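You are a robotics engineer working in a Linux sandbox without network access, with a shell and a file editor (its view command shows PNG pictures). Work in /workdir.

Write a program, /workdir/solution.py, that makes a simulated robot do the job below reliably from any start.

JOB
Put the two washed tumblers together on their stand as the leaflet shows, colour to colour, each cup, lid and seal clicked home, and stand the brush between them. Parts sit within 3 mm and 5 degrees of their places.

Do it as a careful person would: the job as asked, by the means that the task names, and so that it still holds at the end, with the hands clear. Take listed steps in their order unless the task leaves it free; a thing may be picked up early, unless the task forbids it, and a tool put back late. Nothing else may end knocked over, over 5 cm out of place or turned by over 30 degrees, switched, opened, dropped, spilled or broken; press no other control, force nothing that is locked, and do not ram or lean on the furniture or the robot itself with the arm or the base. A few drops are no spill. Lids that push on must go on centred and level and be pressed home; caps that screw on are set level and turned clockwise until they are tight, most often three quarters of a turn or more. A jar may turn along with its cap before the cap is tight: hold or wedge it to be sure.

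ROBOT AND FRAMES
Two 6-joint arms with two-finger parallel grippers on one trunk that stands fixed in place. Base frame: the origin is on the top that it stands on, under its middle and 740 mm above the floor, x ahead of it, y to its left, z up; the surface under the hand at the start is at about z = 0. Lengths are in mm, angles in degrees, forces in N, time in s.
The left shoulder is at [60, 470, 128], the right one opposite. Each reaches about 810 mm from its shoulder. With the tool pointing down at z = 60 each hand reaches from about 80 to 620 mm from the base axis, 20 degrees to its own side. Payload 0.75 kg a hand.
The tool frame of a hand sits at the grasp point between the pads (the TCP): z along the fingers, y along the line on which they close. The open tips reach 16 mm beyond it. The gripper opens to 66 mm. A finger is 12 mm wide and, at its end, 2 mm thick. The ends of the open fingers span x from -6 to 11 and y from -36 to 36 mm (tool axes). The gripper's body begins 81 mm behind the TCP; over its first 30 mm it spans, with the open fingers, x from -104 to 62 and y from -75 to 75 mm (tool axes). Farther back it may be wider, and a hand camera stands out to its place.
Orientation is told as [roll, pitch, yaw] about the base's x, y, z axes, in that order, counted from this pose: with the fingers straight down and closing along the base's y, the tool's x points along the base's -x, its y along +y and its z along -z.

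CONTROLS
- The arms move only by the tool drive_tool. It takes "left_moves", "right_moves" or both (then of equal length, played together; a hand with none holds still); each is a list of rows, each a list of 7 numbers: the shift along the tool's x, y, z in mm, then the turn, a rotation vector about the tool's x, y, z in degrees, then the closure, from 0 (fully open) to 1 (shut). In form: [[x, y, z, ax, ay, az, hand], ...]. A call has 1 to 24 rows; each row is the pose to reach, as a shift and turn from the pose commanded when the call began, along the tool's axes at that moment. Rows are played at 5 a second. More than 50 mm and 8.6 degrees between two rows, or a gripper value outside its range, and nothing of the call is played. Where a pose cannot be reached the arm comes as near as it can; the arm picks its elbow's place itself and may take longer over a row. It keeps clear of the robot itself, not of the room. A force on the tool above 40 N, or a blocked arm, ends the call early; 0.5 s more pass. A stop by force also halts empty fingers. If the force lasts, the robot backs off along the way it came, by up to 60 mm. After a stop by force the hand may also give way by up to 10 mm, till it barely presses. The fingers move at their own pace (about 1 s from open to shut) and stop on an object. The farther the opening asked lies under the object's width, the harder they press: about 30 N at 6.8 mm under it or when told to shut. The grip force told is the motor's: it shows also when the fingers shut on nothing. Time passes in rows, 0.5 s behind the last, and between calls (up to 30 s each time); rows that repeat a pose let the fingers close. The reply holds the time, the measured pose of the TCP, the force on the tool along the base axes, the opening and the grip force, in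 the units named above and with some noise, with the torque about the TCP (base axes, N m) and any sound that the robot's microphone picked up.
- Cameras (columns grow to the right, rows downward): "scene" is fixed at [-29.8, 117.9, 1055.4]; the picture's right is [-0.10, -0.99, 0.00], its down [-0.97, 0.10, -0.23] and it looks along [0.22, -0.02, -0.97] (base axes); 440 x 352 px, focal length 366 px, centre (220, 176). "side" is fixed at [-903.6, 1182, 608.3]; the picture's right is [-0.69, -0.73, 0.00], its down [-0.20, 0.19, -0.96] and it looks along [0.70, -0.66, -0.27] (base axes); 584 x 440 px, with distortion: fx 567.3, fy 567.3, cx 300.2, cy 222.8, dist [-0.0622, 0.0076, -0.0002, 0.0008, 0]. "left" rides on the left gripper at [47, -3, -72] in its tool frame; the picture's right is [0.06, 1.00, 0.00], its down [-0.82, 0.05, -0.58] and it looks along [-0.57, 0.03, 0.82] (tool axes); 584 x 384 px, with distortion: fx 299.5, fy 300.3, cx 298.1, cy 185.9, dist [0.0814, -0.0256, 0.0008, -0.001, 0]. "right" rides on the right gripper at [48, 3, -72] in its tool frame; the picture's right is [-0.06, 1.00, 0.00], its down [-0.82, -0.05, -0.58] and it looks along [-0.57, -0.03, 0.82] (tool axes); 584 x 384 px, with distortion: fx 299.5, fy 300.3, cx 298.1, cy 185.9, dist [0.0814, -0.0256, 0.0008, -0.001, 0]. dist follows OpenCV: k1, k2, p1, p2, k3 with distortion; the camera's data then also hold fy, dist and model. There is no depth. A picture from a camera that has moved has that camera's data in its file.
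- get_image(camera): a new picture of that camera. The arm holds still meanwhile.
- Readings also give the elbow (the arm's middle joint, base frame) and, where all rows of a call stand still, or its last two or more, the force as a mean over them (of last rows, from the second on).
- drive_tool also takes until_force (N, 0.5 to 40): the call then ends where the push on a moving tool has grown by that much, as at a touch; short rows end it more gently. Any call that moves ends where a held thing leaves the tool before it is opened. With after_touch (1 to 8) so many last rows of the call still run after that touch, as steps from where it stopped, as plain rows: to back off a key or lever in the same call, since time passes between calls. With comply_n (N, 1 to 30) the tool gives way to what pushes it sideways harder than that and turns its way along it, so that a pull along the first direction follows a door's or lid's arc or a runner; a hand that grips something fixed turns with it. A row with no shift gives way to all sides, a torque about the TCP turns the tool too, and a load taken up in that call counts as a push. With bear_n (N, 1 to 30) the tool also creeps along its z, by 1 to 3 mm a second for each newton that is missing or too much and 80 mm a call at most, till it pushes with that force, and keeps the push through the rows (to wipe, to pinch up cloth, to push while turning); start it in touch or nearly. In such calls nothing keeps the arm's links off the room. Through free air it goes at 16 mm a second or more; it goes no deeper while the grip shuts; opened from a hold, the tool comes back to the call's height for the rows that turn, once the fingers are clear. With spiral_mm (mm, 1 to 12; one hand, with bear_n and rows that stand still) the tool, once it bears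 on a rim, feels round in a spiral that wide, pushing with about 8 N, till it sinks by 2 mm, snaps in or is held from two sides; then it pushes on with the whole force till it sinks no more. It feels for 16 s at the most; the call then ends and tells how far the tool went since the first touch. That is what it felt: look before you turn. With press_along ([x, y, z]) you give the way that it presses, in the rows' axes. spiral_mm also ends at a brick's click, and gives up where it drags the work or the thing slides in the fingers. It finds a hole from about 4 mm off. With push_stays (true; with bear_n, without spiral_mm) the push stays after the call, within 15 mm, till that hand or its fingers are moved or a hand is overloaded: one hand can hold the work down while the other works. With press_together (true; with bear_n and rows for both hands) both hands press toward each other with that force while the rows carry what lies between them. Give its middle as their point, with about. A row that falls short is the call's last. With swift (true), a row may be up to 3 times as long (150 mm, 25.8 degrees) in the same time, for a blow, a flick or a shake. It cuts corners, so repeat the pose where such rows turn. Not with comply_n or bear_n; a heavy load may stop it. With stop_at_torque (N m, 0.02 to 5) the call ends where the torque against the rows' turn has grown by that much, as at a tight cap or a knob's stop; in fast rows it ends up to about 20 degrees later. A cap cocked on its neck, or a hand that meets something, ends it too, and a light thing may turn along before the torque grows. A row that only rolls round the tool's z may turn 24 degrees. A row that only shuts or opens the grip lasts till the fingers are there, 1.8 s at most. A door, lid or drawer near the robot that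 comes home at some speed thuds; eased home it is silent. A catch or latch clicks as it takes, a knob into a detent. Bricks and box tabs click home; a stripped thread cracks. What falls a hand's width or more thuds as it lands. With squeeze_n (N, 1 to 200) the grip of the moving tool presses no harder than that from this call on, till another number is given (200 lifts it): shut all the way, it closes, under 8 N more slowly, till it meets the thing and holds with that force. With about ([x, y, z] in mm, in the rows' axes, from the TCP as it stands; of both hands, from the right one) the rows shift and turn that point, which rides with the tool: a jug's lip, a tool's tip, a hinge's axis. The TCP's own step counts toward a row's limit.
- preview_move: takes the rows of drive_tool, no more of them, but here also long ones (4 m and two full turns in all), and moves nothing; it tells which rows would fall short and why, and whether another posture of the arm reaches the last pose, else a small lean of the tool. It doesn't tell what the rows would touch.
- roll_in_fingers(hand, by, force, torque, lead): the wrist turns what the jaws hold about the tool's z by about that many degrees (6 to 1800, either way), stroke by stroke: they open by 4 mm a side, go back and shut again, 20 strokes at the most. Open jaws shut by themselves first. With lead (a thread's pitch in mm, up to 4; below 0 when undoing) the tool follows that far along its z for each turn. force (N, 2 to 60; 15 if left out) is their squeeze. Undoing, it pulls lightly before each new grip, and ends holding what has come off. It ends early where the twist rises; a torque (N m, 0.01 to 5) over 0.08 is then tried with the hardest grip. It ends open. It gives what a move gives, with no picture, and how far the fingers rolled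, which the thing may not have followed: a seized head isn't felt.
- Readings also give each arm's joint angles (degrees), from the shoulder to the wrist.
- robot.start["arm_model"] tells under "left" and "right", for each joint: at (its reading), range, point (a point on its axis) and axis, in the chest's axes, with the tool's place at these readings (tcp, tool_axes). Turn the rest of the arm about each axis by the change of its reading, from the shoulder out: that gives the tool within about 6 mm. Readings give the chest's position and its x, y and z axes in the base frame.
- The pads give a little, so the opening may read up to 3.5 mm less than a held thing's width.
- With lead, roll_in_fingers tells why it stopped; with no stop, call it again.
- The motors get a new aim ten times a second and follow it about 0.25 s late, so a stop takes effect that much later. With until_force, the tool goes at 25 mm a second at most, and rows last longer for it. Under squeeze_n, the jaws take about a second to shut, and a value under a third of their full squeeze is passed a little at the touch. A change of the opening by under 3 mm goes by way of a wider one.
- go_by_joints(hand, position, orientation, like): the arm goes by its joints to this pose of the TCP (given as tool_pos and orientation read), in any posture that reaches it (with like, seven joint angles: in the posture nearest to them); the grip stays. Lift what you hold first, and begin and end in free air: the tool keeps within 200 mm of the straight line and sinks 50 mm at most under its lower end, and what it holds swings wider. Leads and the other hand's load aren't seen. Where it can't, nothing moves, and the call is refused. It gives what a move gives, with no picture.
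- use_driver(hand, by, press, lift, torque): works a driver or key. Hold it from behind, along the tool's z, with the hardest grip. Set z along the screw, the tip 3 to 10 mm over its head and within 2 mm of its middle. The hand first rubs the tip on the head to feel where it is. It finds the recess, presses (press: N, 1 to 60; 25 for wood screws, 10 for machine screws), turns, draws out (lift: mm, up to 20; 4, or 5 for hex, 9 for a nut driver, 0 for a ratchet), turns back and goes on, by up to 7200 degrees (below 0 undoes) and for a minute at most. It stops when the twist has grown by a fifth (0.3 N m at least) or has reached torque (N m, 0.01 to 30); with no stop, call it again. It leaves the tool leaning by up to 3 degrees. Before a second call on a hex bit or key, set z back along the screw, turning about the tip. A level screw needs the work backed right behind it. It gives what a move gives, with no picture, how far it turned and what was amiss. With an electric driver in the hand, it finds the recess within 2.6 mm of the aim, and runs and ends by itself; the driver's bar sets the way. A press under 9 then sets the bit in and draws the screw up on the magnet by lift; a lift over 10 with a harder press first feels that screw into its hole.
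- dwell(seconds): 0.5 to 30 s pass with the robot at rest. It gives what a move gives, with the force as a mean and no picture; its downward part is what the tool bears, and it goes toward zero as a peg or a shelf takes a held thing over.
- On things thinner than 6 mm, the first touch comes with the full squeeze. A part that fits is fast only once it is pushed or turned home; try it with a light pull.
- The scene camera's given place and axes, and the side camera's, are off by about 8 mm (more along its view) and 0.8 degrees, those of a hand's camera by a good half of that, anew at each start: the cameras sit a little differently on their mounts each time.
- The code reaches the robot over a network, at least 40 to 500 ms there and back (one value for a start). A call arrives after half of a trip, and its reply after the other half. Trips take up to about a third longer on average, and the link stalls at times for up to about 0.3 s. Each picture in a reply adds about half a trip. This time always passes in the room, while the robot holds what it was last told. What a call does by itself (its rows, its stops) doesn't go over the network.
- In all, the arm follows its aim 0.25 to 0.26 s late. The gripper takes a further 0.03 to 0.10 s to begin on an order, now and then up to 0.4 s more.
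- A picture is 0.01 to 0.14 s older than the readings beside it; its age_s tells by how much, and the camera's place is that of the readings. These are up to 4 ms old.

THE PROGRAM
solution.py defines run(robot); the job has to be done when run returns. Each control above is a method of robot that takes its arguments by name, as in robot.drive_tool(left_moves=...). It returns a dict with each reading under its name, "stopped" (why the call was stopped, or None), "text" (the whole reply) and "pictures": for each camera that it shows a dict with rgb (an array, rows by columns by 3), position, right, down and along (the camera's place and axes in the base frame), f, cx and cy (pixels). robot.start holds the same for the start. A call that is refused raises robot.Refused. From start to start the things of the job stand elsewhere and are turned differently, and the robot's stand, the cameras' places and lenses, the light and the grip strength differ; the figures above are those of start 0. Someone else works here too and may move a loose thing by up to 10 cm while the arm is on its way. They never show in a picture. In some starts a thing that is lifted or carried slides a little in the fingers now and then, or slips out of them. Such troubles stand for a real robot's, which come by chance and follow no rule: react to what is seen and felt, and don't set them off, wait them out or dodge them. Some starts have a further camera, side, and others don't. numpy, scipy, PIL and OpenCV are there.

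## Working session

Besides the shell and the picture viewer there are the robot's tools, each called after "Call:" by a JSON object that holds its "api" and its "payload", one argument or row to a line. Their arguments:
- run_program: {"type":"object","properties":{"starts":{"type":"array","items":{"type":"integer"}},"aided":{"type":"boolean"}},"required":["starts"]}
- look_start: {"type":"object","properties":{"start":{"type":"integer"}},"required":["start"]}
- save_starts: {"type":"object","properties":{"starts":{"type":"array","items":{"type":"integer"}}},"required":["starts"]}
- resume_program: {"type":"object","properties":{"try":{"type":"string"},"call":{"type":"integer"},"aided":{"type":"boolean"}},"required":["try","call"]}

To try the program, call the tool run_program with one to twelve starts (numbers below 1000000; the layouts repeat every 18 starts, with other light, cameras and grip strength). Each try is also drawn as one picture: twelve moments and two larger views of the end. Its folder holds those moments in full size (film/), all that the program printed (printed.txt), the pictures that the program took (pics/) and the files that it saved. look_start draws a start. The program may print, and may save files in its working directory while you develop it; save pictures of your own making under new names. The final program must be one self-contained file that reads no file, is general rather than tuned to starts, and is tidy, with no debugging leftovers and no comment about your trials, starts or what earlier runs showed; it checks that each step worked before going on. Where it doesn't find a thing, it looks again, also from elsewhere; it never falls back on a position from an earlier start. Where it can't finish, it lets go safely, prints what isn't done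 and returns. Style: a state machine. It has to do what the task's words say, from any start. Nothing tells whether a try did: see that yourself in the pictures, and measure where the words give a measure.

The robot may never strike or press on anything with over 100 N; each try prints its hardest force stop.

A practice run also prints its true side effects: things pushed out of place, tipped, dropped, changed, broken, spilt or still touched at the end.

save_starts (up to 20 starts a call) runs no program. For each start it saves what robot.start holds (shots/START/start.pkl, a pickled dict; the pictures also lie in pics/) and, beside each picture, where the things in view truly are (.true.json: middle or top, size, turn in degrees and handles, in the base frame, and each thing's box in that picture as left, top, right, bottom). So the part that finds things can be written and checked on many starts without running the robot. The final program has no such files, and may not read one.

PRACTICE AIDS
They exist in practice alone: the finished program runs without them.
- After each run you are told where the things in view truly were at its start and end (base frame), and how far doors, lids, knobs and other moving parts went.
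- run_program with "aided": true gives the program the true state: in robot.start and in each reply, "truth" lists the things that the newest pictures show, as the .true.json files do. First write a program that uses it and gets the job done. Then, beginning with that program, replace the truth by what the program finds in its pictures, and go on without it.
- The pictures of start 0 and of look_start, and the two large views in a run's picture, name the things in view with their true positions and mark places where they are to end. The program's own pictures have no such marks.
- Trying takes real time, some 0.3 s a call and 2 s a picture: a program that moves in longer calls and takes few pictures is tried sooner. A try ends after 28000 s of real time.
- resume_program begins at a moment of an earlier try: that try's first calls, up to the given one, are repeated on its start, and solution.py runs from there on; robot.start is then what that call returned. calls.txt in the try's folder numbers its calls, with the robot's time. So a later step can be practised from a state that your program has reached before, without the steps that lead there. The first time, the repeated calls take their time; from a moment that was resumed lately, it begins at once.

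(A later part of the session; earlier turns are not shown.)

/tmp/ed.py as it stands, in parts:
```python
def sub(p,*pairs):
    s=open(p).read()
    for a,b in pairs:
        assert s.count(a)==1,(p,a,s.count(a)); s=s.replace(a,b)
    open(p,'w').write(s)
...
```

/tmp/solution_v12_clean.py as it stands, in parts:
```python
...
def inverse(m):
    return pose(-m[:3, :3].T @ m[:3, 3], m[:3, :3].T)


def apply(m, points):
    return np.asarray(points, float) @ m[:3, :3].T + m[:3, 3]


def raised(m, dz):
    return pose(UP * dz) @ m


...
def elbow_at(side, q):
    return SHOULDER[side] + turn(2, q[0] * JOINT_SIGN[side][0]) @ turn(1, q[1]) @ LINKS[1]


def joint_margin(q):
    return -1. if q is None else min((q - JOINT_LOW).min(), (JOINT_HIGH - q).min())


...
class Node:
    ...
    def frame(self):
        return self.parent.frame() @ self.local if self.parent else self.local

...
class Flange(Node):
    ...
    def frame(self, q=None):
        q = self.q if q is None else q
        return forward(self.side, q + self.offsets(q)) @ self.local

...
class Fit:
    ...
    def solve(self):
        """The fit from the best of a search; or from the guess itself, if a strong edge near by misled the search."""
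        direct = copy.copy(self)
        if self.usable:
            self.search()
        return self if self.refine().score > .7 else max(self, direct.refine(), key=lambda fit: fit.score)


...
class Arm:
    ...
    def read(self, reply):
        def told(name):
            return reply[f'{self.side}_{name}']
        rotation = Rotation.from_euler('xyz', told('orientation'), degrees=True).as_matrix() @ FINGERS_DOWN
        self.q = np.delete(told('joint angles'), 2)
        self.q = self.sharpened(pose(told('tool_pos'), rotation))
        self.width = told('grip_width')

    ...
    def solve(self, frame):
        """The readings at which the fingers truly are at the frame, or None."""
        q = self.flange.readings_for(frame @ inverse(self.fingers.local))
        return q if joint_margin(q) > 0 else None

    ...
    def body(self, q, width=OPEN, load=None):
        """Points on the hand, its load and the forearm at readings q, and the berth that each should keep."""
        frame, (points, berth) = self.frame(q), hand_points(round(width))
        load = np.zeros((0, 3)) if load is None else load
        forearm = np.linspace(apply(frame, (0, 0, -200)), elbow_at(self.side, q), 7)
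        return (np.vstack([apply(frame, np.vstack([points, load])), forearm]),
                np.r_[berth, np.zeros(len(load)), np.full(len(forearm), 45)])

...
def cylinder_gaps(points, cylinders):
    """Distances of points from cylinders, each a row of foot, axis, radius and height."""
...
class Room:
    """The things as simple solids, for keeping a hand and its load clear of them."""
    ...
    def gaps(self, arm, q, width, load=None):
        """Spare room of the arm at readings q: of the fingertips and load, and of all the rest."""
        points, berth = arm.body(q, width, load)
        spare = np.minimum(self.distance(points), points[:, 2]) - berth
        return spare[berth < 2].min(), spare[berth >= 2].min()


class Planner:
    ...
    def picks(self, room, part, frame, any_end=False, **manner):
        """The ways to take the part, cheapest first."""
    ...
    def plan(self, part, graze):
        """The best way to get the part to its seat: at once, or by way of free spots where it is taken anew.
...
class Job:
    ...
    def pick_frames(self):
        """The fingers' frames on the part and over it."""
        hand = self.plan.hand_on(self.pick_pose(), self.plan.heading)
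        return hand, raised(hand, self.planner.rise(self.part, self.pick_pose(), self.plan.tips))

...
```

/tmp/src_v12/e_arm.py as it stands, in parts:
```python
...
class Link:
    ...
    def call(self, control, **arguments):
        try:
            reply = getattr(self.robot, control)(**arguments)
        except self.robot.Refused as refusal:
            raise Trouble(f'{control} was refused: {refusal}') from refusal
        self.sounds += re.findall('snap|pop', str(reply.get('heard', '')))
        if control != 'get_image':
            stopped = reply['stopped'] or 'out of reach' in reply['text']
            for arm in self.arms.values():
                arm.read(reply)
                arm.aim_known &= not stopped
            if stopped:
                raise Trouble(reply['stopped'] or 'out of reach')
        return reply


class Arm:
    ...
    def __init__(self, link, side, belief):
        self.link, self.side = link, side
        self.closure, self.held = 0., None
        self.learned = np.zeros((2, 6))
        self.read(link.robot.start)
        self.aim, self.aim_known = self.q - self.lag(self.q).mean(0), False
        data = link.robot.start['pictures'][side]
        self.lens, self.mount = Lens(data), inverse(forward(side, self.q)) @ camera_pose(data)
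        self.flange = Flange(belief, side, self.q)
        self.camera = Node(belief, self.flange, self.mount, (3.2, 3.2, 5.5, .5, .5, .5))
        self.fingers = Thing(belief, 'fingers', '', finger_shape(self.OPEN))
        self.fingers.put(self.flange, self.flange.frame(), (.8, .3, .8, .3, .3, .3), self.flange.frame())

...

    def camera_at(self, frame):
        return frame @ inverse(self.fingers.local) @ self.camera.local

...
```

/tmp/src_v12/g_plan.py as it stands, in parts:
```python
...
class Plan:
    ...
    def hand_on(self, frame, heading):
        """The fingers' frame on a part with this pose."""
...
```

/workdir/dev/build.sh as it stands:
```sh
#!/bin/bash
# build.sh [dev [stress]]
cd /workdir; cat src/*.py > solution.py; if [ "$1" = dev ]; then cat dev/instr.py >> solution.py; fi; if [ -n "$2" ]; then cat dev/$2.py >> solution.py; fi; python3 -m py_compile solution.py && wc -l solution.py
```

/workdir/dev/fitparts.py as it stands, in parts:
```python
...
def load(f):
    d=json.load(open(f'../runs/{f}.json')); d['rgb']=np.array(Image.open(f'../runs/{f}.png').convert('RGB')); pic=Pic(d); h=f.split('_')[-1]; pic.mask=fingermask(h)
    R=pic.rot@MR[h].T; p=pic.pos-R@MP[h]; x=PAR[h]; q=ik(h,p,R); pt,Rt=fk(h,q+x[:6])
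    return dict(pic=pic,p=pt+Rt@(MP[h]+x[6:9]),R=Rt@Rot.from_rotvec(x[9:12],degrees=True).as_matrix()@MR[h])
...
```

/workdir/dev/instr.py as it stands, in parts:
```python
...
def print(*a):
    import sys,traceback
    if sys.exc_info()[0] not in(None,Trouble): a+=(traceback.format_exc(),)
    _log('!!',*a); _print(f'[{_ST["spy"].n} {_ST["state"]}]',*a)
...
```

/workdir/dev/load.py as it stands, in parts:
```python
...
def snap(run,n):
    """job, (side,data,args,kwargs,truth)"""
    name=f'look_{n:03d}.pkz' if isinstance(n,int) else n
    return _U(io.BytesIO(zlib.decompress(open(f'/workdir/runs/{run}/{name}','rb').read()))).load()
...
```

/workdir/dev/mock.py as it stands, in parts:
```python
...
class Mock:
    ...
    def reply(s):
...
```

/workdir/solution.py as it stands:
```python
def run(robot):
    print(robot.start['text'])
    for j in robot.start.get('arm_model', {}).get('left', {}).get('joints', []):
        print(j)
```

Call:
{"api": "resume_program", "payload": {
  "try": "037_start222",
  "call": 227
}}

```text
start 222: the program ran to its end; ended at 338 s after 0 calls; force stops 0; side effects: none; picture: runs/039_start222/film.png
truly, at the start (base frame, mm): tumbler stand middle [282.0, -56.0, 29.0], turned 83.0 degrees; teal silicone boot middle [151.0, -254.0, 15.0], turned 86.0 degrees; teal straw middle [312.0, -445.0, 18.0], turned -59.0 degrees; orange silicone boot middle [96.0, 127.0, 15.0], turned 59.0 degrees; orange straw middle [266.0, -370.0, 18.0], turned -59.0 degrees; straw brush middle [305.0, -397.0, 19.0], turned -59.0 degrees; teal tumbler middle [285.0, 183.0, 53.0], turned -122.0 degrees; teal tumbler lid middle [155.0, 256.0, 11.0], turned -86.0 degrees; teal straw seal middle [188.0, 384.0, 10.0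], turned 137.0 degrees; orange tumbler middle [315.0, 285.0, 53.0], turned -71.0 degrees; orange tumbler lid middle [319.0, -259.0, 11.0], turned -73.0 degrees; orange straw seal middle [234.0, -237.0, 10.0], turned -96.0 degrees; leaflet middle [487.0, 8.0, 133.0], turned -92.0 degrees
truly, at the end (base frame, mm): tumbler stand middle [282.0, -56.0, 29.0], turned 83.0 degrees; teal silicone boot middle [281.0, -112.0, 27.0], turned 113.0 degrees; teal straw middle [312.0, -445.0, 18.0], turned -59.0 degrees; orange silicone boot middle [295.0, -2.0, 27.0], turned 29.0 degrees; orange straw middle [266.0, -370.0, 18.0], turned -59.0 degrees; straw brush middle [305.0, -397.0, 19.0], turned -59.0 degrees; teal tumbler middle [281.0, -112.0, 69.0], turned -142.0 degrees; teal tumbler lid middle [281.0, -112.0, 123.0], turned 3.0 degrees; teal straw seal middle [188.0, 384.0, 10.0], turned 137.0 degrees; orange tumbler middle [295.0, -2.0, 69.0], turned -98.0 degrees; orange tumbler lid middle [295.0, -2.0, 123.0], turned -82.0 degrees; orange straw seal middle [234.0, -237.0, 10.0], turned -96.0 degrees; leaflet middle [487.0, 8.0, 133.0], turned -92.0 degrees; straw rest middle [289.0, -408.0, 10.0], turned -59.0 degrees
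clock: 337.8
left_tool_pos: [189.8, 388.4, 45.4]
left_orientation: [-1.2, -25.7, -155.4]
left_contact_force: [0.8, 0.2, 0.8]
left_ft_torque: [0.02, 0.04, -0.01]
left_grip_width: 45.9
left_gripper_force: 0.0
left_joint angles: [13.2, -11.1, 0.0, 145.2, 15.5, 68.2, -151.1]
left_elbow: [61.1, 470.0, 434.1]
left hand out of reach, approached as far as the arm can: row 2 (row 2: the arm would meet the robot's body; short by 3.0 mm and 0.0 degrees)
right_tool_pos: [295.0, -3.0, 176.3]
right_orientation: [2.0, -9.8, 58.9]
right_contact_force: [0.8, 0.8, -0.3]
right_ft_torque: [0.03, 0.02, 0.02]
right_grip_width: 66.0
right_gripper_force: 0.1
right_joint angles: [62.8, 26.8, 0.0, 62.4, 1.4, 80.9, 3.6]
right_elbow: [146.0, -302.1, 368.8]
left joints allow a turn about the tool's z of: [20.0, 0.0]
chest position: [-0.1, 0.1, 128.0]
chest axes: [[1.0, 0.0, 0.0], [0.0, 1.0, 0.0], [0.0, 0.0, 1.0]]
```

```bash
cd /workdir && grep -c "out of reach" runs/0[23]*/printed.txt | grep -v ":0"; cat > /tmp/p1.py <<'E'
exec(open('/workdir/dev/load.py').read())
job,ex=snap('038_start222',55)
sc=job.scene; arm=sc.arms['left']; part=job.part
print(part.name,job.plan.lean,job.plan.heading,job.plan.cost)
room=Room(sc,[part])
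for q in (np.array([13.2,-11.1,145.2,15.5,68.2,-151.1]),arm.solve(job.pick_frames()[0])):
    pts,berth=arm.body(q,46)
    g=cylinder_gaps(pts,np.array([(60,470,-50,0,0,1,85,220.)]))[:,0]-berth
    i=g.argmin(); print(q,room.gaps(arm,q,46),g[i],pts[i],apply(inverse(arm.frame(q)),pts[i]),berth[i])
    # upper arm
    a,b=SHOULDER['left'],elbow_at('left',q); al=np.clip((pts-a)@(b-a)/((b-a)@(b-a)),0,1); d=np.linalg.norm(pts-a-al[:,None]*(b-a),axis=1)[:-7]; print('upper arm',d.min(),pts[d.argmin()])
for p in job.planner.picks(room,part,part.frame())[:12]: print(p.arm.side,p.lean,round(p.heading),round(p.cost,1))
E
OMP_NUM_THREADS=1 python3 /tmp/p1.py; grep -n "def hand_points" -B2 -A28 src/b_shapes.py; grep -n "def hand_blocks" -B2 -A22 src/b_shapes.py
```

```text
runs/026_start60/printed.txt:1
runs/037_start222/printed.txt:3
runs/039_start222/printed.txt:1
teal seal 28 89.40857658619919 10.65025509663673
[  13.2  -11.1  145.2   15.5   68.2 -151.1] (np.float64(31.993529982129328), np.float64(13.931566116479004)) 13.931566116479004 [166.04 456.19 125.72] [-27. -75. -72.] 8.0
upper arm 106.95587426652494 [166.04 456.19 125.72]
[ 56.57  -6.01 145.73 -19.49  64.18 157.63] (np.float64(11.577354750867325), np.float64(14.087791159862874)) 14.087791159862874 [161.31 435.31 149.81] [-104.   24.  -81.] 8.0
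upper arm 105.24945834455073 [161.31 435.31 149.81]
left -20 329 3.1
left -10 329 3.4
left 0 -1 7.6
left 20 89 8.6
left 28 89 8.9
left 35 209 9.7
left 42 209 11.5
187-
188-@functools.lru_cache
189:def hand_points(width):
190-    """Points over the hand's surface, and the berth that each should keep from things."""
191-    points = []
192-    for block in hand_blocks(width):
193-        corners = block.reshape(2, 2, 2, 3)
194-        spacing = 30 if block[0, 2] < -100 else 16
195-        shares = [np.linspace(0, 1, int(np.abs(np.diff(corners, axis=i)).max() / spacing) + 2) for i in range(3)]
196-        blend = np.einsum('ia,jb,kc,abcx->ijkx', *(np.c_[1 - s, s] for s in shares), corners)
197-        outer = np.ones(blend.shape[:3], bool)
198-        outer[1:-1, 1:-1, 1:-1] = False
199-        points.append(blend[outer])
200-    points = np.vstack(points)
201-    return points, np.interp(points[:, 2], [-45, 8], [8, 0])
173-
174-
175:def hand_blocks(width):
176-    """The hand as blocks in the tool frame: four for the fingers, then carriage, rail, camera, bracket, wrist."""
177-    half = width / 2
178-    finger = [slab((-1.7, 8.4, 0, 1.5, 15.8), (-16, 16, 3.9, 19, -23)) + [0, half, 0],
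179-              slab((-16, 16, 3.9, 19, -23), (-27, 25, 6, 24, -46)) + [0, half, 0]]
180-    return finger + [f * [1, -1, 1] for f in finger] + [
181-        slab((-28, 33, -half - 26, half + 26, -44), (-28, 33, -half - 32, half + 32, -72)),
182-        slab((-27, 27, -75, 75, -72), (-27, 27, -75, 75, -102)),
183-        slab((27, 62, -16, 16, -66), (27, 62, -16, 16, -100)),
184-        slab((-104, -27, -24, 24, -81), (-104, -27, -24, 24, -128)),
185-        slab((-35, 35, -42, 42, -102), (-35, 35, -42, 42, -230))]
186-
187-
188-@functools.lru_cache
189-def hand_points(width):
190-    """Points over the hand's surface, and the berth that each should keep from things."""
191-    points = []
192-    for block in hand_blocks(width):
193-        corners = block.reshape(2, 2, 2, 3)
194-        spacing = 30 if block[0, 2] < -100 else 16
195-        shares = [np.linspace(0, 1, int(np.abs(np.diff(corners, axis=i)).max() / spacing) + 2) for i in range(3)]
196-        blend = np.einsum('ia,jb,kc,abcx->ijkx', *(np.c_[1 - s, s] for s in shares), corners)
197-        outer = np.ones(blend.shape[:3], bool)
```

```bash
cd /workdir && python3 - <<'E'
import pickle,glob,re,collections
c=collections.Counter()
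for f in sorted(glob.glob('runs/*/log.pkl')):
    try: L=pickle.load(open(f,'rb'))
    except Exception as e: continue
    if isinstance(L,tuple): L=L[0]
    try:
        for n,k,kw,r in L:
            for l in r.get('text','').split('\n'):
                if 'out of reach' in l: print(f,n,k,l[:220])
    except Exception as e: c[str(e)[:40]]+=1
print(c)
E
cat dev/ed.py; grep -n "awkwardness" src/*.py dev/*.py
```

```text
runs/026_start60/log.pkl 262 drive_tool left hand out of reach, approached as far as the arm can: row 1 (row 1: the arm would meet the robot's body; short by 8.0 mm and 0.0 degrees)
Counter({'not enough values to unpack (expected 4,': 5, 'too many values to unpack (expected 4)': 2})
def sub(p,*pairs):
    s=open(p).read()
    for a,b in pairs:
        assert s.count(a)==1,(p,a,s.count(a)); s=s.replace(a,b)
    open(p,'w').write(s)
def between(p,a,b,new):
    s=open(p).read(); i=s.index(a); j=s.index(b,i) if b else len(s); open(p,'w').write(s[:i]+new+s[j:])
src/g_plan.py:36:def awkwardness(q):
src/g_plan.py:181:                ranked.append(((awkwardness(low) + awkwardness(high)) / 2, heading, arm.solve(hand), high))
src/g_plan.py:300:                        ranked.append((sight_cost(eye) + awkwardness(q) / 10 + abs(slope - 32) / 60, q))
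```

```bash
cd /workdir && python3 - <<'E'
exec(open('dev/ed.py').read())
sub('src/e_arm.py',
("""            stopped = reply['stopped'] or 'out of reach' in reply['text']
            for arm in self.arms.values():
                arm.read(reply)
                arm.aim_known &= not stopped
""","""            stopped = reply['stopped'] or 'out of reach' in reply['text']
            for arm in self.arms.values():
                arm.read(reply)
                arm.aim_known &= not stopped
                if f'{arm.side} hand out of reach' in reply['text']:
                    arm.dead_ends.append(arm.q)
"""),
("""        self.learned = np.zeros((2, 6))
""","""        self.learned = np.zeros((2, 6))
        self.dead_ends = []     # readings at which the robot would go no farther
"""),
("""    def camera_at(self, frame):
""",'''    def awkwardness(self, q):
        """Joints near their limits, a twisted wrist and a stretched arm make for coarse work, a dead end for none."""
        if q is None:
            return np.inf
        balks = sum(np.abs(q - end).max() < 20 for end in self.dead_ends)
        return 40 / (joint_margin(q) + 2) + abs(q[3]) / 40 + abs(q[5]) / 60 + max(0, 45 - q[2]) / 3 + 6 * balks

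    def camera_at(self, frame):
'''))
sub('src/g_plan.py',
('''def awkwardness(q):
    """Joints near their limits, a twisted wrist and a stretched arm all make for coarse work."""
    if q is None:
        return np.inf
    return 40 / (joint_margin(q) + 2) + abs(q[3]) / 40 + abs(q[5]) / 60 + max(0, 45 - q[2]) / 3


''',''),
("((awkwardness(low) + awkwardness(high)) / 2,","((arm.awkwardness(low) + arm.awkwardness(high)) / 2,"),
("+ awkwardness(q) / 10","+ arm.awkwardness(q) / 10"))
E
cat > /tmp/p1.py <<'E'
exec(open('/workdir/dev/load.py').read())
job,ex=snap('038_start222',55)
sc=job.scene; arm=sc.arms['left']; part=job.part
for a in sc.arms.values(): a.dead_ends=[]
for q in (None,np.array([13.2,-11.1,145.2,15.5,68.2,-151.1]),'same','same','same','same'):
    if isinstance(q,str): q=p.arm.solve(raised(p.hand_on(part.frame(),p.heading),10))
    if q is not None: arm.dead_ends.append(q)
    t=time.time(); p=job.planner.plan(part,0); print(p.arm.side,p.lean,round(p.heading),round(p.cost,1),None if p.spot is None else p.spot[:2,3],'%.1fs'%(time.time()-t))
E
OMP_NUM_THREADS=1 python3 /tmp/p1.py; awk 'length>120' src/*.py; sed -n '/#262/,+12p' runs/026_start60/log.txt | cut -c1-200; grep -B12 -A8 "out of reach" runs/026_start60/log.txt | cut -c1-200
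```

```text
left 28 89 10.7 None 0.2s
left 28 89 10.7 None 0.2s
left -20 329 9.5 [140. 100.] 2.7s
left -10 -1 10.1 [140. 100.] 2.8s
left -20 284 10.3 [140. 100.] 2.7s
left -20 329 15.5 [140. 100.] 2.8s
      #262 t364 l z54.1 F[0.3, -0.2, 0.7] w46.0 true [188, 384, 10] t0  
!! grasp (teal seal): out of reach
  [262 t364] recover teal seal 
  [262 t364] withdraw teal seal 
  [262 t364] choose teal seal 
  [262 t364] prepare teal seal 
  [262 t364] approach teal seal left lean 28 tips 11.5 cost 10 spot None
    look 63 left 0.2s tsea:90[-3,0,0]
  [265 t367] grasp teal seal 
      #266 t368 l z40.6 F[0.8, 0.1, 1.5] w46.0 true [188, 384, 10] t0  
      #267 t369 l z40.5 F[0.7, -0.2, 0.6] w46.0 true [188, 384, 10] t0  
      #268 t370 l z27.1 F[0.5, 0.7, 1.8] w46.0 true [188, 384, 10] t0  
      #269 t371 l z26.6 F[-0.4, -0.3, -0.4] w46.0 true [188, 384, 10] t0  
      #254 t354 r z139.5 F[0.6, 2.4, 2.2] w57.2 true [294, 0, 123] t0  
      #255 t355 r z137.9 F[0.9, 2.9, -0.7] w66.0 true [294, 0, 123] t0  
      #256 t357 r z170.1 F[-2.4, -3.6, -1.6] w66.0 true [294, 0, 123] t0  
  [256 t357] check orange lid 
    look 60 left 0.3s sta:91[0,-1,5] oboo:82[-1,-2,0] tcup:72[0,-2,0] ocup:81[-1,-2,-1] tlid:91[0,-2,0] olid:91[-1,-2,0]
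    look 61 right 0.2s oboo:93[0,-2,0] ocup:54[0,-2,0] olid:100[0,-2,0]
  [258 t357] choose orange lid true [0, 0, -1] home True doubted []
  [258 t357] prepare teal seal 
  [258 t357] approach teal seal left lean 28 tips 11.5 cost 10 spot None
    look 62 left 0.2s tsea:95[-3,0,0]
  [261 t363] grasp teal seal 
      #262 t364 l z54.1 F[0.3, -0.2, 0.7] w46.0 true [188, 384, 10] t0  
!! grasp (teal seal): out of reach
  [262 t364] recover teal seal 
  [262 t364] withdraw teal seal 
  [262 t364] choose teal seal 
  [262 t364] prepare teal seal 
  [262 t364] approach teal seal left lean 28 tips 11.5 cost 10 spot None
    look 63 left 0.2s tsea:90[-3,0,0]
  [265 t367] grasp teal seal 
      #266 t368 l z40.6 F[0.8, 0.1, 1.5] w46.0 true [188, 384, 10] t0  
```

```bash
cd /workdir && sed -n 1,30p dev/mock.py | cut -c1-200; dev/build.sh && OMP_NUM_THREADS=1 timeout 560 python3 dev/mock.py 0 2 2>&1 | tail -8; cp -r src /tmp/src_v13; dev/build.sh; cp solution.py /tmp/solution_v13_clean.py; diff /tmp/solution_v12_clean.py solution.py
```

```text
"""kinematic mock robot with perfect perception: tests planning on the 18 layouts"""
exec(open('/workdir/dev/load.py').read())
class Refused(Exception): pass
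class Mock:
    Refused=Refused
    def __init__(s,start):
        s.start=start; s.cmd={h:forward(h,np.delete(start[h+'_joint angles'],2)) for h in SHOULDER}; s.w={h:66. for h in SHOULDER}; s.t=0; s.snd=''; s.calls=0; s.pics=0
    def reply(s):
        o=dict(stopped=None,text='',clock=s.t,heard=s.snd); s.snd=''; s.calls+=1
        for h,T in s.cmd.items():
            j=getattr(s,'job',None)
            if j and j.arm and j.arm.side==h and j.arm.held and s.state in('insert','release'):
                z=(T@j.part.local)[2,3]-j.destination()[0][2,3]
                if z<0:
                    T=raised(T,-z)
                    if j.handling.press and j.plan.spot is None and s.state=='insert': o['heard']='snap, pop' if j.part.kind=='lid' else 'snap'
            if j and s.state=='tighten' and j.part not in j.home: o['heard']='snap'
            q=backward(h,T); assert q is not None,'unreachable'
            o.update({h+'_tool_pos':T[:3,3].tolist(),h+'_orientation':Rotation.from_matrix(T[:3,:3]@FINGERS_DOWN).as_euler('xyz',degrees=True).tolist(),h+'_joint angles':np.insert(q,2,0).tolist(),h+'_
        return o
    def drive_tool(s,left_moves=None,right_moves=None,**k):
        for h,rows in(('left',left_moves),('right',right_moves)):
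            if rows:
                P=[np.eye(4)]+[step_pose(np.array(r[:6])) for r in rows]
                for a,b in zip(P,P[1:]):
                    d=pose_step(inverse(a)@b); assert np.linalg.norm(d[:3])<=50 and np.linalg.norm(d[3:])<=8.6,d
                s.cmd[h]=s.cmd[h]@P[-1]; s.w[h]=66*(1-rows[-1][6]); s.t+=.2*len(rows)+.7
                if rows[-1][6]==1: s.w[h]=s.job.handling.widths[s.job.plan.tips]-1
        return s.reply()
    def go_by_joints(s,hand,position,orientation,like=None):
2376 solution.py
All parts are in their places.
0 tbo:L20(5) obo:L0(3) tcu:L10(2) ocu:L10(3) tli:L0(3) [L0] oli:R20(4) [R20] tse:L0(2) ose:R20(5) tst:R55(7) ost:R55(7) br:R55(8) | sim 463s calls 253 pics 93 cpu 22
All parts are in their places.
2 tbo:R0(3) obo:R10(5) tcu:L20(4) ocu:R28(8) tli:R20(4) [R10] oli:R0(2) [R0] tse:L20(4) ose:R0(3) tst:R55(7) ost:R70(7) br:R70(8) | sim 458s calls 253 pics 93 cpu 20
2376 solution.py
796a797,798
>                 if f'{arm.side} hand out of reach' in reply['text']:
>                     arm.dead_ends.append(arm.q)
813a816
>         self.dead_ends = []     # readings at which the robot would go no farther
847a851,857
>     def awkwardness(self, q):
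>         """Joints near their limits, a twisted wrist and a stretched arm make for coarse work, a dead end for none."""
>         if q is None:
>             return np.inf
>         balks = sum(np.abs(q - end).max() < 20 for end in self.dead_ends)
>         return 40 / (joint_margin(q) + 2) + abs(q[3]) / 40 + abs(q[5]) / 60 + max(0, 45 - q[2]) / 3 + 6 * balks
> 
1478,1484d1487
< def awkwardness(q):
<     """Joints near their limits, a twisted wrist and a stretched arm all make for coarse work."""
<     if q is None:
<         return np.inf
<     return 40 / (joint_margin(q) + 2) + abs(q[3]) / 40 + abs(q[5]) / 60 + max(0, 45 - q[2]) / 3
< 
< 
1623c1626
<                 ranked.append(((awkwardness(low) + awkwardness(high)) / 2, heading, arm.solve(hand), high))
---
>                 ranked.append(((arm.awkwardness(low) + arm.awkwardness(high)) / 2, heading, arm.solve(hand), high))
1742c1745
<                         ranked.append((sight_cost(eye) + awkwardness(q) / 10 + abs(slope - 32) / 60, q))
---
>                         ranked.append((sight_cost(eye) + arm.awkwardness(q) / 10 + abs(slope - 32) / 60, q))
```

Call:
{"api": "run_program", "payload": {
  "starts": [240,258,224,225,226,227,228,229,230,231,232,233]
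}}

```text
start 240: the program ran to its end; ended at 743 s after 403 calls; force stops 0; side effects: none; picture: runs/040_start240/film.png
truly, at the start (base frame, mm): tumbler stand middle [282.0, -56.0, 29.0], turned 83.0 degrees; teal silicone boot middle [151.0, -254.0, 15.0], turned 86.0 degrees; teal straw middle [312.0, -445.0, 18.0], turned -59.0 degrees; orange silicone boot middle [96.0, 127.0, 15.0], turned 59.0 degrees; orange straw middle [266.0, -370.0, 18.0], turned -59.0 degrees; straw brush middle [305.0, -397.0, 19.0], turned -59.0 degrees; teal tumbler middle [285.0, 183.0, 53.0], turned -122.0 degrees; teal tumbler lid middle [155.0, 256.0, 11.0], turned -86.0 degrees; teal straw seal middle [188.0, 384.0, 10.0], turned 137.0 degrees; orange tumbler middle [315.0, 285.0, 53.0], turned -71.0 degrees; orange tumbler lid middle [319.0, -259.0, 11.0], turned -73.0 degrees; orange straw seal middle [234.0, -237.0, 10.0], turned -96.0 degrees; leaflet middle [487.0, 8.0, 133.0], turned -92.0 degrees
truly, at the end (base frame, mm): tumbler stand middle [282.0, -56.0, 29.0], turned 83.0 degrees; teal silicone boot middle [281.0, -112.0, 27.0], turned 101.0 degrees; teal straw middle [282.0, -112.0, 106.0], turned -90.0 degrees; orange silicone boot middle [295.0, -2.0, 27.0], turned 36.0 degrees; orange straw middle [294.0, -1.0, 106.0], turned -46.0 degrees; straw brush middle [252.0, -52.0, 99.0], turned -94.0 degrees; teal tumbler middle [281.0, -112.0, 69.0], turned -148.0 degrees; teal tumbler lid middle [281.0, -112.0, 123.0], turned 16.0 degrees; teal straw seal middle [281.0, -112.0, 136.0], turned -27.0 degrees; orange tumbler middle [295.0, -2.0, 69.0], turned -102.0 degrees; orange tumbler lid middle [295.0, -2.0, 123.0],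 turned -83.0 degrees; orange straw seal middle [295.0, -2.0, 136.0], turned -64.0 degrees; straw rest middle [289.0, -408.0, 10.0], turned -59.0 degrees
carry (teal lid): stopped in row 9 (left hand): the held thing left the tool; the commanded pose is now the measured one
All parts are in their places.

start 258: the program ran to its end; ended at 647 s after 395 calls; force stops 0; side effects: none; picture: runs/040_start258/film.png
truly, at the start (base frame, mm): tumbler stand middle [282.0, -56.0, 29.0], turned 83.0 degrees; teal silicone boot middle [151.0, -254.0, 15.0], turned 86.0 degrees; teal straw middle [312.0, -445.0, 18.0], turned -59.0 degrees; orange silicone boot middle [96.0, 127.0, 15.0], turned 59.0 degrees; orange straw middle [266.0, -370.0, 18.0], turned -59.0 degrees; straw brush middle [305.0, -397.0, 19.0], turned -59.0 degrees; teal tumbler middle [285.0, 183.0, 53.0], turned -122.0 degrees; teal tumbler lid middle [155.0, 256.0, 11.0], turned -86.0 degrees; teal straw seal middle [188.0, 384.0, 10.0], turned 137.0 degrees; orange tumbler middle [315.0, 285.0, 53.0], turned -71.0 degrees; orange tumbler lid middle [319.0, -259.0, 11.0], turned -73.0 degrees; orange straw seal middle [234.0, -237.0, 10.0], turned -96.0 degrees; leaflet middle [487.0, 8.0, 133.0], turned -92.0 degrees; straw rest middle [289.0, -408.0, 10.0], turned -59.0 degrees
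truly, at the end (base frame, mm): tumbler stand middle [282.0, -56.0, 29.0], turned 83.0 degrees; teal silicone boot middle [281.0, -114.0, 27.0], turned 104.0 degrees; teal straw middle [282.0, -114.0, 106.0], turned -90.0 degrees; orange silicone boot middle [294.0, -2.0, 27.0], turned 32.0 degrees; orange straw middle [295.0, -2.0, 106.0], turned -42.0 degrees; straw brush middle [252.0, -53.0, 99.0], turned -90.0 degrees; teal tumbler middle [281.0, -114.0, 69.0], turned -136.0 degrees; teal tumbler lid middle [281.0, -114.0, 123.0], turned 6.0 degrees; teal straw seal middle [281.0, -114.0, 136.0], turned -20.0 degrees; orange tumbler middle [294.0, -2.0, 69.0], turned -104.0 degrees; orange tumbler lid middle [294.0, -2.0, 123.0], turned -85.0 degrees; orange straw seal middle [294.0, -2.0, 136.0], turned -67.0 degrees; straw rest middle [289.0, -408.0, 10.0], turned -59.0 degrees
grasp (teal seal): out of reach
All parts are in their places.

start 224: the program ran to its end; ended at 643 s after 411 calls; force stops 0; side effects: none; picture: runs/040_start224/film.png
truly, at the start (base frame, mm): tumbler stand middle [377.0, -158.0, 29.0], turned -172.0 degrees; teal silicone boot middle [150.0, -266.0, 15.0], turned 137.0 degrees; teal straw middle [272.0, -455.0, 18.0], turned -104.0 degrees; orange silicone boot middle [62.0, 127.0, 15.0], turned -26.0 degrees; orange straw middle [293.0, -370.0, 18.0], turned -104.0 degrees; straw brush middle [301.0, -417.0, 19.0], turned -104.0 degrees; teal tumbler middle [449.0, 33.0, 53.0], turned -104.0 degrees; teal tumbler lid middle [285.0, 168.0, 11.0], turned -49.0 degrees; teal straw seal middle [321.0, 284.0, 10.0], turned -110.0 degrees; orange tumbler middle [402.0, 136.0, 53.0], turned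 -31.0 degrees; orange tumbler lid middle [439.0, -284.0, 11.0], turned -103.0 degrees; orange straw seal middle [347.0, -266.0, 10.0], turned -56.0 degrees; leaflet middle [607.0, -104.0, 133.0], turned -87.0 degrees; straw rest middle [283.0, -413.0, 10.0], turned -104.0 degrees
truly, at the end (base frame, mm): tumbler stand middle [377.0, -157.0, 29.0], turned -172.0 degrees; teal silicone boot middle [433.0, -143.0, 27.0], turned 133.0 degrees; teal straw middle [433.0, -142.0, 106.0], turned -61.0 degrees; orange silicone boot middle [321.0, -159.0, 27.0], turned -141.0 degrees; orange straw middle [322.0, -158.0, 106.0], turned -59.0 degrees; straw brush middle [382.0, -187.0, 99.0], turned -16.0 degrees; teal tumbler middle [433.0, -143.0, 69.0], turned -116.0 degrees; teal tumbler lid middle [433.0, -143.0, 123.0], turned -67.0 degrees; teal straw seal middle [433.0, -143.0, 136.0], turned 165.0 degrees; orange tumbler middle [321.0, -159.0, 69.0], turned -104.0 degrees; orange tumbler lid middle [321.0, -159.0, 123.0], turned -93.0 degrees; orange straw seal middle [321.0, -159.0, 136.0], turned -61.0 degrees; straw rest middle [282.0, -413.0, 10.0], turned -104.0 degrees
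aim (teal straw): it has swung in the fingers
All parts are in their places.

start 225: the program ran to its end; ended at 604 s after 421 calls; force stops 0; side effects: none; picture: runs/040_start225/film.png
truly, at the start (base frame, mm): tumbler stand middle [363.0, -80.0, 29.0], turned -76.0 degrees; teal silicone boot middle [428.0, -518.0, 15.0], turned 137.0 degrees; teal straw middle [324.0, -442.0, 18.0], turned -81.0 degrees; orange silicone boot middle [177.0, -24.0, 15.0], turned -64.0 degrees; orange straw middle [311.0, -355.0, 18.0], turned -81.0 degrees; straw brush middle [336.0, -395.0, 19.0], turned -81.0 degrees; teal tumbler middle [445.0, 148.0, 53.0], turned -7.0 degrees; teal tumbler lid middle [253.0, 187.0, 11.0], turned 73.0 degrees; teal straw seal middle [360.0, 279.0, 10.0], turned -89.0 degrees; orange tumbler middle [458.0, 234.0, 53.0], turned -77.0 degrees; orange tumbler lid middle [455.0, -284.0, 11.0], turned -131.0 degrees; orange straw seal middle [361.0, -247.0, 10.0], turned -53.0 degrees; leaflet middle [611.0, -59.0, 133.0], turned -90.0 degrees; straw rest middle [318.0, -399.0, 10.0], turned -81.0 degrees
truly, at the end (base frame, mm): tumbler stand middle [364.0, -80.0, 29.0], turned -76.0 degrees; teal silicone boot middle [345.0, -26.0, 27.0], turned 164.0 degrees; teal straw middle [346.0, -26.0, 106.0], turned -90.0 degrees; orange silicone boot middle [372.0, -135.0, 27.0], turned -97.0 degrees; orange straw middle [373.0, -134.0, 106.0], turned -75.0 degrees; straw brush middle [395.0, -73.0, 99.0], turned -93.0 degrees; teal tumbler middle [345.0, -26.0, 69.0], turned -1.0 degrees; teal tumbler lid middle [345.0, -26.0, 123.0], turned 73.0 degrees; teal straw seal middle [345.0, -26.0, 136.0], turned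 -115.0 degrees; orange tumbler middle [372.0, -135.0, 69.0], turned -150.0 degrees; orange tumbler lid middle [372.0, -135.0, 123.0], turned -54.0 degrees; orange straw seal middle [372.0, -135.0, 136.0], turned -48.0 degrees; straw rest middle [317.0, -399.0, 10.0], turned -81.0 degrees
All parts are in their places.

start 226: the program ran to its end; ended at 564 s after 402 calls; force stops 0; side effects: none; picture: runs/040_start226/film.png
truly, at the start (base frame, mm): tumbler stand middle [309.0, -110.0, 29.0], turned 36.0 degrees; teal silicone boot middle [148.0, -319.0, 15.0], turned 32.0 degrees; teal straw middle [345.0, -491.0, 18.0], turned -97.0 degrees; orange silicone boot middle [117.0, -147.0, 15.0], turned -133.0 degrees; orange straw middle [356.0, -403.0, 18.0], turned -97.0 degrees; straw brush middle [369.0, -448.0, 19.0], turned -97.0 degrees; teal tumbler middle [352.0, 47.0, 53.0], turned -110.0 degrees; teal tumbler lid middle [144.0, 159.0, 11.0], turned 152.0 degrees; teal straw seal middle [248.0, 232.0, 10.0], turned 147.0 degrees; orange tumbler middle [418.0, 186.0, 53.0], turned 167.0 degrees; orange tumbler lid middle [384.0, -272.0, 11.0], turned -71.0 degrees; orange straw seal middle [251.0, -321.0, 10.0], turned -145.0 degrees; leaflet middle [565.0, -122.0, 133.0], turned -92.0 degrees; straw rest middle [350.0, -447.0, 10.0], turned -97.0 degrees
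truly, at the end (base frame, mm): tumbler stand middle [309.0, -110.0, 29.0], turned 36.0 degrees; teal silicone boot middle [268.0, -148.0, 27.0], turned 25.0 degrees; teal straw middle [268.0, -149.0, 106.0], turned -16.0 degrees; orange silicone boot middle [359.0, -82.0, 27.0], turned -169.0 degrees; orange straw middle [359.0, -82.0, 106.0], turned 29.0 degrees; straw brush middle [292.0, -84.0, 99.0], turned -109.0 degrees; teal tumbler middle [268.0, -148.0, 69.0], turned -112.0 degrees; teal tumbler lid middle [268.0, -148.0, 123.0], turned 131.0 degrees; teal straw seal middle [268.0, -148.0, 136.0], turned -149.0 degrees; orange tumbler middle [359.0, -82.0, 69.0], turned 142.0 degrees; orange tumbler lid middle [359.0, -82.0, 123.0], turned -45.0 degrees; orange straw seal middle [359.0, -82.0, 136.0], turned -126.0 degrees; straw rest middle [350.0, -448.0, 10.0], turned -97.0 degrees
All parts are in their places.

start 227: the program ran to its end; ended at 592 s after 405 calls; force stops 0; side effects: none; picture: runs/040_start227/film.png
truly, at the start (base frame, mm): tumbler stand middle [390.0, -56.0, 29.0], turned 69.0 degrees; teal silicone boot middle [219.0, -62.0, 15.0], turned -12.0 degrees; teal straw middle [271.0, -447.0, 18.0], turned -92.0 degrees; orange silicone boot middle [236.0, -155.0, 15.0], turned 100.0 degrees; orange straw middle [274.0, -359.0, 18.0], turned -92.0 degrees; straw brush middle [292.0, -402.0, 19.0], turned -92.0 degrees; teal tumbler middle [351.0, 133.0, 53.0], turned -88.0 degrees; teal tumbler lid middle [203.0, 129.0, 11.0], turned -86.0 degrees; teal straw seal middle [256.0, 231.0, 10.0], turned -128.0 degrees; orange tumbler middle [465.0, 226.0, 53.0], turned 156.0 degrees; orange tumbler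 lid middle [427.0, -231.0, 11.0], turned -111.0 degrees; orange straw seal middle [323.0, -271.0, 10.0], turned -84.0 degrees; leaflet middle [595.0, -59.0, 133.0], turned -91.0 degrees; straw rest middle [273.0, -403.0, 10.0], turned -92.0 degrees
truly, at the end (base frame, mm): tumbler stand middle [390.0, -56.0, 29.0], turned 69.0 degrees; teal silicone boot middle [376.0, -109.0, 27.0], turned 2.0 degrees; teal straw middle [376.0, -109.0, 106.0], turned -90.0 degrees; orange silicone boot middle [415.0, -5.0, 27.0], turned 91.0 degrees; orange straw middle [415.0, -6.0, 106.0], turned -58.0 degrees; straw brush middle [360.0, -44.0, 99.0], turned -109.0 degrees; teal tumbler middle [376.0, -109.0, 69.0], turned -103.0 degrees; teal tumbler lid middle [376.0, -109.0, 123.0], turned -129.0 degrees; teal straw seal middle [376.0, -109.0, 136.0], turned 135.0 degrees; orange tumbler middle [415.0, -5.0, 69.0], turned 120.0 degrees; orange tumbler lid middle [415.0, -5.0, 123.0], turned -105.0 degrees; orange straw seal middle [415.0, -5.0, 136.0], turned -79.0 degrees; straw rest middle [272.0, -402.0, 10.0], turned -92.0 degrees
All parts are in their places.

start 228: the program ran to its end; ended at 581 s after 364 calls; force stops 0; side effects: none; picture: runs/040_start228/film.png
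truly, at the start (base frame, mm): tumbler stand middle [297.0, -75.0, 29.0], turned 3.0 degrees; teal silicone boot middle [190.0, -247.0, 15.0], turned 58.0 degrees; teal straw middle [322.0, -542.0, 18.0], turned -64.0 degrees; orange silicone boot middle [223.0, 310.0, 15.0], turned 26.0 degrees; orange straw middle [283.0, -463.0, 18.0], turned -64.0 degrees; straw brush middle [319.0, -493.0, 19.0], turned -64.0 degrees; teal tumbler middle [348.0, 43.0, 53.0], turned -107.0 degrees; teal tumbler lid middle [217.0, 96.0, 11.0], turned 50.0 degrees; teal straw seal middle [335.0, 125.0, 10.0], turned 166.0 degrees; orange tumbler middle [445.0, 136.0, 53.0], turned -68.0 degrees; orange tumbler lid middle [413.0, -241.0, 11.0], turned -64.0 degrees; orange straw seal middle [325.0, -337.0, 10.0], turned -36.0 degrees; leaflet middle [571.0, -154.0, 133.0], turned -91.0 degrees
truly, at the end (base frame, mm): tumbler stand middle [297.0, -75.0, 29.0], turned 3.0 degrees; teal silicone boot middle [241.0, -85.0, 27.0], turned 59.0 degrees; teal straw middle [242.0, -85.0, 106.0], turned -75.0 degrees; orange silicone boot middle [354.0, -78.0, 27.0], turned 8.0 degrees; orange straw middle [354.0, -78.0, 106.0], turned 30.0 degrees; straw brush middle [295.0, -44.0, 99.0], turned -140.0 degrees; teal tumbler middle [241.0, -85.0, 69.0], turned -105.0 degrees; teal tumbler lid middle [241.0, -85.0, 123.0], turned 34.0 degrees; teal straw seal middle [241.0, -85.0, 136.0], turned 148.0 degrees; orange tumbler middle [354.0, -78.0, 69.0], turned -104.0 degrees; orange tumbler lid middle [354.0, -78.0, 123.0], turned -62.0 degrees; orange straw seal middle [354.0, -78.0, 136.0], turned -8.0 degrees; straw rest middle [302.0, -502.0, 10.0], turned -64.0 degrees; leaflet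 middle [571.0, -154.0, 133.0], turned -91.0 degrees
All parts are in their places.

start 229: the program ran to its end; ended at 713 s after 383 calls; force stops 0; side effects: none; picture: runs/040_start229/film.png
truly, at the start (base frame, mm): tumbler stand middle [314.0, -93.0, 29.0], turned -97.0 degrees; teal silicone boot middle [173.0, -143.0, 15.0], turned 54.0 degrees; teal straw middle [243.0, -436.0, 18.0], turned -108.0 degrees; orange silicone boot middle [141.0, 169.0, 15.0], turned 51.0 degrees; orange straw middle [270.0, -353.0, 18.0], turned -108.0 degrees; straw brush middle [274.0, -400.0, 19.0], turned -108.0 degrees; teal tumbler middle [341.0, 118.0, 53.0], turned -107.0 degrees; teal tumbler lid middle [241.0, 148.0, 11.0], turned -133.0 degrees; teal straw seal middle [446.0, 318.0, 10.0], turned -54.0 degrees; orange tumbler middle [344.0, 226.0, 53.0], turned -45.0 degrees; orange tumbler lid middle [376.0, -247.0, 11.0], turned -88.0 degrees; orange straw seal middle [212.0, -252.0, 10.0], turned -65.0 degrees; leaflet middle [560.0, -52.0, 133.0], turned -93.0 degrees; straw rest middle [256.0, -394.0, 10.0], turned -108.0 degrees
truly, at the end (base frame, mm): tumbler stand middle [314.0, -93.0, 29.0], turned -97.0 degrees; teal silicone boot middle [315.0, -36.0, 27.0], turned 70.0 degrees; teal straw middle [316.0, -36.0, 106.0], turned -90.0 degrees; orange silicone boot middle [301.0, -147.0, 27.0], turned 15.0 degrees; orange straw middle [302.0, -147.0, 106.0], turned -60.0 degrees; straw brush middle [345.0, -97.0, 99.0], turned 10.0 degrees; teal tumbler middle [315.0, -36.0, 69.0], turned -115.0 degrees; teal tumbler lid middle [315.0, -36.0, 123.0], turned -140.0 degrees; teal straw seal middle [315.0, -36.0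, 136.0], turned -94.0 degrees; orange tumbler middle [301.0, -147.0, 69.0], turned -145.0 degrees; orange tumbler lid middle [301.0, -147.0, 123.0], turned -126.0 degrees; orange straw seal middle [301.0, -147.0, 136.0], turned -86.0 degrees; straw rest middle [256.0, -395.0, 10.0], turned -108.0 degrees
All parts are in their places.

start 230: the program ran to its end; ended at 595 s after 385 calls; force stops 0; side effects: none; picture: runs/040_start230/film.png
truly, at the start (base frame, mm): tumbler stand middle [405.0, -29.0, 29.0], turned 119.0 degrees; teal silicone boot middle [187.0, -168.0, 15.0], turned -50.0 degrees; teal straw middle [265.0, -481.0, 18.0], turned -85.0 degrees; orange silicone boot middle [207.0, 191.0, 15.0], turned 91.0 degrees; orange straw middle [257.0, -393.0, 18.0], turned -85.0 degrees; straw brush middle [280.0, -435.0, 19.0], turned -85.0 degrees; teal tumbler middle [415.0, 143.0, 53.0], turned -95.0 degrees; teal tumbler lid middle [315.0, 157.0, 11.0], turned 165.0 degrees; teal straw seal middle [300.0, 251.0, 10.0], turned -88.0 degrees; orange tumbler middle [464.0, 266.0, 53.0], turned -112.0 degrees; orange tumbler lid middle [355.0, -189.0, 11.0], turned -93.0 degrees; orange straw seal middle [285.0, -204.0, 10.0], turned -64.0 degrees; leaflet middle [625.0, -85.0, 133.0], turned -88.0 degrees
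truly, at the end (base frame, mm): tumbler stand middle [405.0, -29.0, 29.0], turned 119.0 degrees; teal silicone boot middle [438.0, -76.0, 27.0], turned -2.0 degrees; teal straw middle [438.0, -75.0, 106.0], turned -32.0 degrees; orange silicone boot middle [383.0, 24.0, 27.0], turned 88.0 degrees; orange straw middle [384.0, 25.0, 106.0], turned -45.0 degrees; straw brush middle [378.0, -43.0, 99.0], turned -93.0 degrees; teal tumbler middle [438.0, -76.0, 69.0], turned -108.0 degrees; teal tumbler lid middle [438.0, -76.0, 123.0], turned 153.0 degrees; teal straw seal middle [438.0, -76.0, 136.0], turned 166.0 degrees; orange tumbler middle [383.0, 24.0, 69.0], turned -145.0 degrees; orange tumbler lid middle [383.0, 24.0, 123.0], turned -75.0 degrees; orange straw seal middle [383.0, 24.0, 136.0], turned -48.0 degrees; straw rest middle [261.0, -437.0, 10.0], turned -85.0 degrees
All parts are in their places.

start 231: the program ran to its end; ended at 635 s after 438 calls; force stops 0; side effects: none; picture: runs/040_start231/film.png
truly, at the start (base frame, mm): tumbler stand middle [341.0, -138.0, 29.0], turned 60.0 degrees; teal silicone boot middle [169.0, -291.0, 15.0], turned 122.0 degrees; teal straw middle [455.0, -513.0, 18.0], turned -58.0 degrees; orange silicone boot middle [248.0, 23.0, 15.0], turned -173.0 degrees; orange straw middle [408.0, -438.0, 18.0], turned -58.0 degrees; straw brush middle [447.0, -465.0, 19.0], turned -58.0 degrees; teal tumbler middle [408.0, 98.0, 53.0], turned -95.0 degrees; teal tumbler lid middle [254.0, 163.0, 11.0], turned 67.0 degrees; teal straw seal middle [480.0, 290.0, 10.0], turned 37.0 degrees; orange tumbler middle [416.0, 190.0, 53.0], turned -58.0 degrees; orange tumbler lid middle [436.0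, -334.0, 11.0], turned -95.0 degrees; orange straw seal middle [242.0, -333.0, 10.0], turned -63.0 degrees; leaflet middle [611.0, -154.0, 133.0], turned -85.0 degrees; straw rest middle [431.0, -476.0, 10.0], turned -58.0 degrees
truly, at the end (base frame, mm): tumbler stand middle [341.0, -138.0, 29.0], turned 60.0 degrees; teal silicone boot middle [318.0, -190.0, 27.0], turned 118.0 degrees; teal straw middle [319.0, -191.0, 106.0], turned 2.0 degrees; orange silicone boot middle [373.0, -92.0, 27.0], turned 168.0 degrees; orange straw middle [374.0, -93.0, 106.0], turned -89.0 degrees; straw brush middle [314.0, -122.0, 99.0], turned -121.0 degrees; teal tumbler middle [318.0, -190.0, 69.0], turned -110.0 degrees; teal tumbler lid middle [318.0, -190.0, 123.0], turned 36.0 degrees; teal straw seal middle [318.0, -190.0, 136.0], turned -54.0 degrees; orange tumbler middle [373.0, -92.0, 69.0], turned -83.0 degrees; orange tumbler lid middle [373.0, -92.0, 123.0], turned -82.0 degrees; orange straw seal middle [373.0, -92.0, 136.0], turned -33.0 degrees; straw rest middle [429.0, -474.0, 10.0], turned -58.0 degrees
All parts are in their places.

start 232: the program ran to its end; ended at 645 s after 399 calls; force stops 0; side effects: none; picture: runs/040_start232/film.png
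truly, at the start (base frame, mm): tumbler stand middle [277.0, -12.0, 29.0], turned 141.0 degrees; teal silicone boot middle [458.0, 40.0, 15.0], turned 38.0 degrees; teal straw middle [225.0, -357.0, 18.0], turned -114.0 degrees; orange silicone boot middle [234.0, 155.0, 15.0], turned 160.0 degrees; orange straw middle [260.0, -276.0, 18.0], turned -114.0 degrees; straw brush middle [260.0, -324.0, 19.0], turned -114.0 degrees; teal tumbler middle [332.0, 192.0, 53.0], turned -33.0 degrees; teal tumbler lid middle [306.0, 357.0, 11.0], turned -97.0 degrees; teal straw seal middle [355.0, 441.0, 10.0], turned -112.0 degrees; orange tumbler middle [406.0, 289.0, 53.0], turned -93.0 degrees; orange tumbler lid middle [454.0, -145.0, 11.0], turned 31.0 degrees; orange straw seal middle [265.0, -159.0, 10.0], turned -94.0 degrees; leaflet middle [622.0, 111.0, 133.0], turned -88.0 degrees; straw rest middle [242.0, -317.0, 10.0], turned -114.0 degrees
truly, at the end (base frame, mm): tumbler stand middle [277.0, -12.0, 29.0], turned 141.0 degrees; teal silicone boot middle [324.0, -42.0, 27.0], turned 46.0 degrees; teal straw middle [325.0, -42.0, 106.0], turned -90.0 degrees; orange silicone boot middle [237.0, 28.0, 27.0], turned -154.0 degrees; orange straw middle [238.0, 28.0, 106.0], turned -29.0 degrees; straw brush middle [258.0, -37.0, 99.0], turned -78.0 degrees; teal tumbler middle [324.0, -42.0, 69.0], turned -38.0 degrees; teal tumbler lid middle [324.0, -42.0, 123.0], turned -124.0 degrees; teal straw seal middle [324.0, -42.0, 136.0], turned -171.0 degrees; orange tumbler middle [237.0, 28.0, 69.0], turned -136.0 degrees; orange tumbler lid middle [237.0, 28.0, 123.0], turned 50.0 degrees; orange straw seal middle [237.0, 28.0, 136.0], turned -54.0 degrees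; straw rest middle [242.0, -317.0, 10.0], turned -114.0 degrees
All parts are in their places.

start 233: the program ran to its end; ended at 671 s after 429 calls; force stops 0; side effects: none; picture: runs/040_start233/film.png
truly, at the start (base frame, mm): tumbler stand middle [361.0, -7.0, 29.0], turned -2.0 degrees; teal silicone boot middle [287.0, -159.0, 15.0], turned 150.0 degrees; teal straw middle [315.0, -450.0, 18.0], turned -88.0 degrees; orange silicone boot middle [85.0, 52.0, 15.0], turned -1.0 degrees; orange straw middle [312.0, -362.0, 18.0], turned -88.0 degrees; straw brush middle [332.0, -405.0, 19.0], turned -88.0 degrees; teal tumbler middle [370.0, 116.0, 53.0], turned -110.0 degrees; teal tumbler lid middle [248.0, 245.0, 11.0], turned 174.0 degrees; teal straw seal middle [484.0, 305.0, 10.0], turned -103.0 degrees; orange tumbler middle [464.0, 230.0, 53.0], turned -101.0 degrees; orange tumbler lid middle [416.0, -217.0, 11.0], turned 160.0 degrees; orange straw seal middle [387.0, -302.0, 10.0], turned -84.0 degrees; leaflet middle [598.0, -33.0, 133.0], turned -90.0 degrees; straw rest middle [313.0, -406.0, 10.0], turned -88.0 degrees
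truly, at the end (base frame, mm): tumbler stand middle [362.0, -6.0, 29.0], turned -2.0 degrees; teal silicone boot middle [305.0, -10.0, 27.0], turned 147.0 degrees; teal straw middle [306.0, -8.0, 106.0], turned 1.0 degrees; orange silicone boot middle [417.0, -14.0, 27.0], turned -86.0 degrees; orange straw middle [418.0, -14.0, 106.0], turned 15.0 degrees; straw brush middle [363.0, 26.0, 99.0], turned -22.0 degrees; teal tumbler middle [305.0, -10.0, 69.0], turned -15.0 degrees; teal tumbler lid middle [305.0, -10.0, 123.0], turned 175.0 degrees; teal straw seal middle [305.0, -10.0, 136.0], turned -145.0 degrees; orange tumbler middle [417.0, -14.0, 69.0], turned -135.0 degrees; orange tumbler lid middle [417.0, -14.0, 123.0], turned -173.0 degrees; orange straw seal middle [417.0, -14.0, 136.0], turned -52.0 degrees; straw rest middle [313.0, -407.0, 10.0], turned -88.0 degrees
carry (teal cup): stopped in row 9 (left hand): the held thing left the tool; the commanded pose is now the measured one
approach (orange seal): it is not where it was
All parts are in their places.
```

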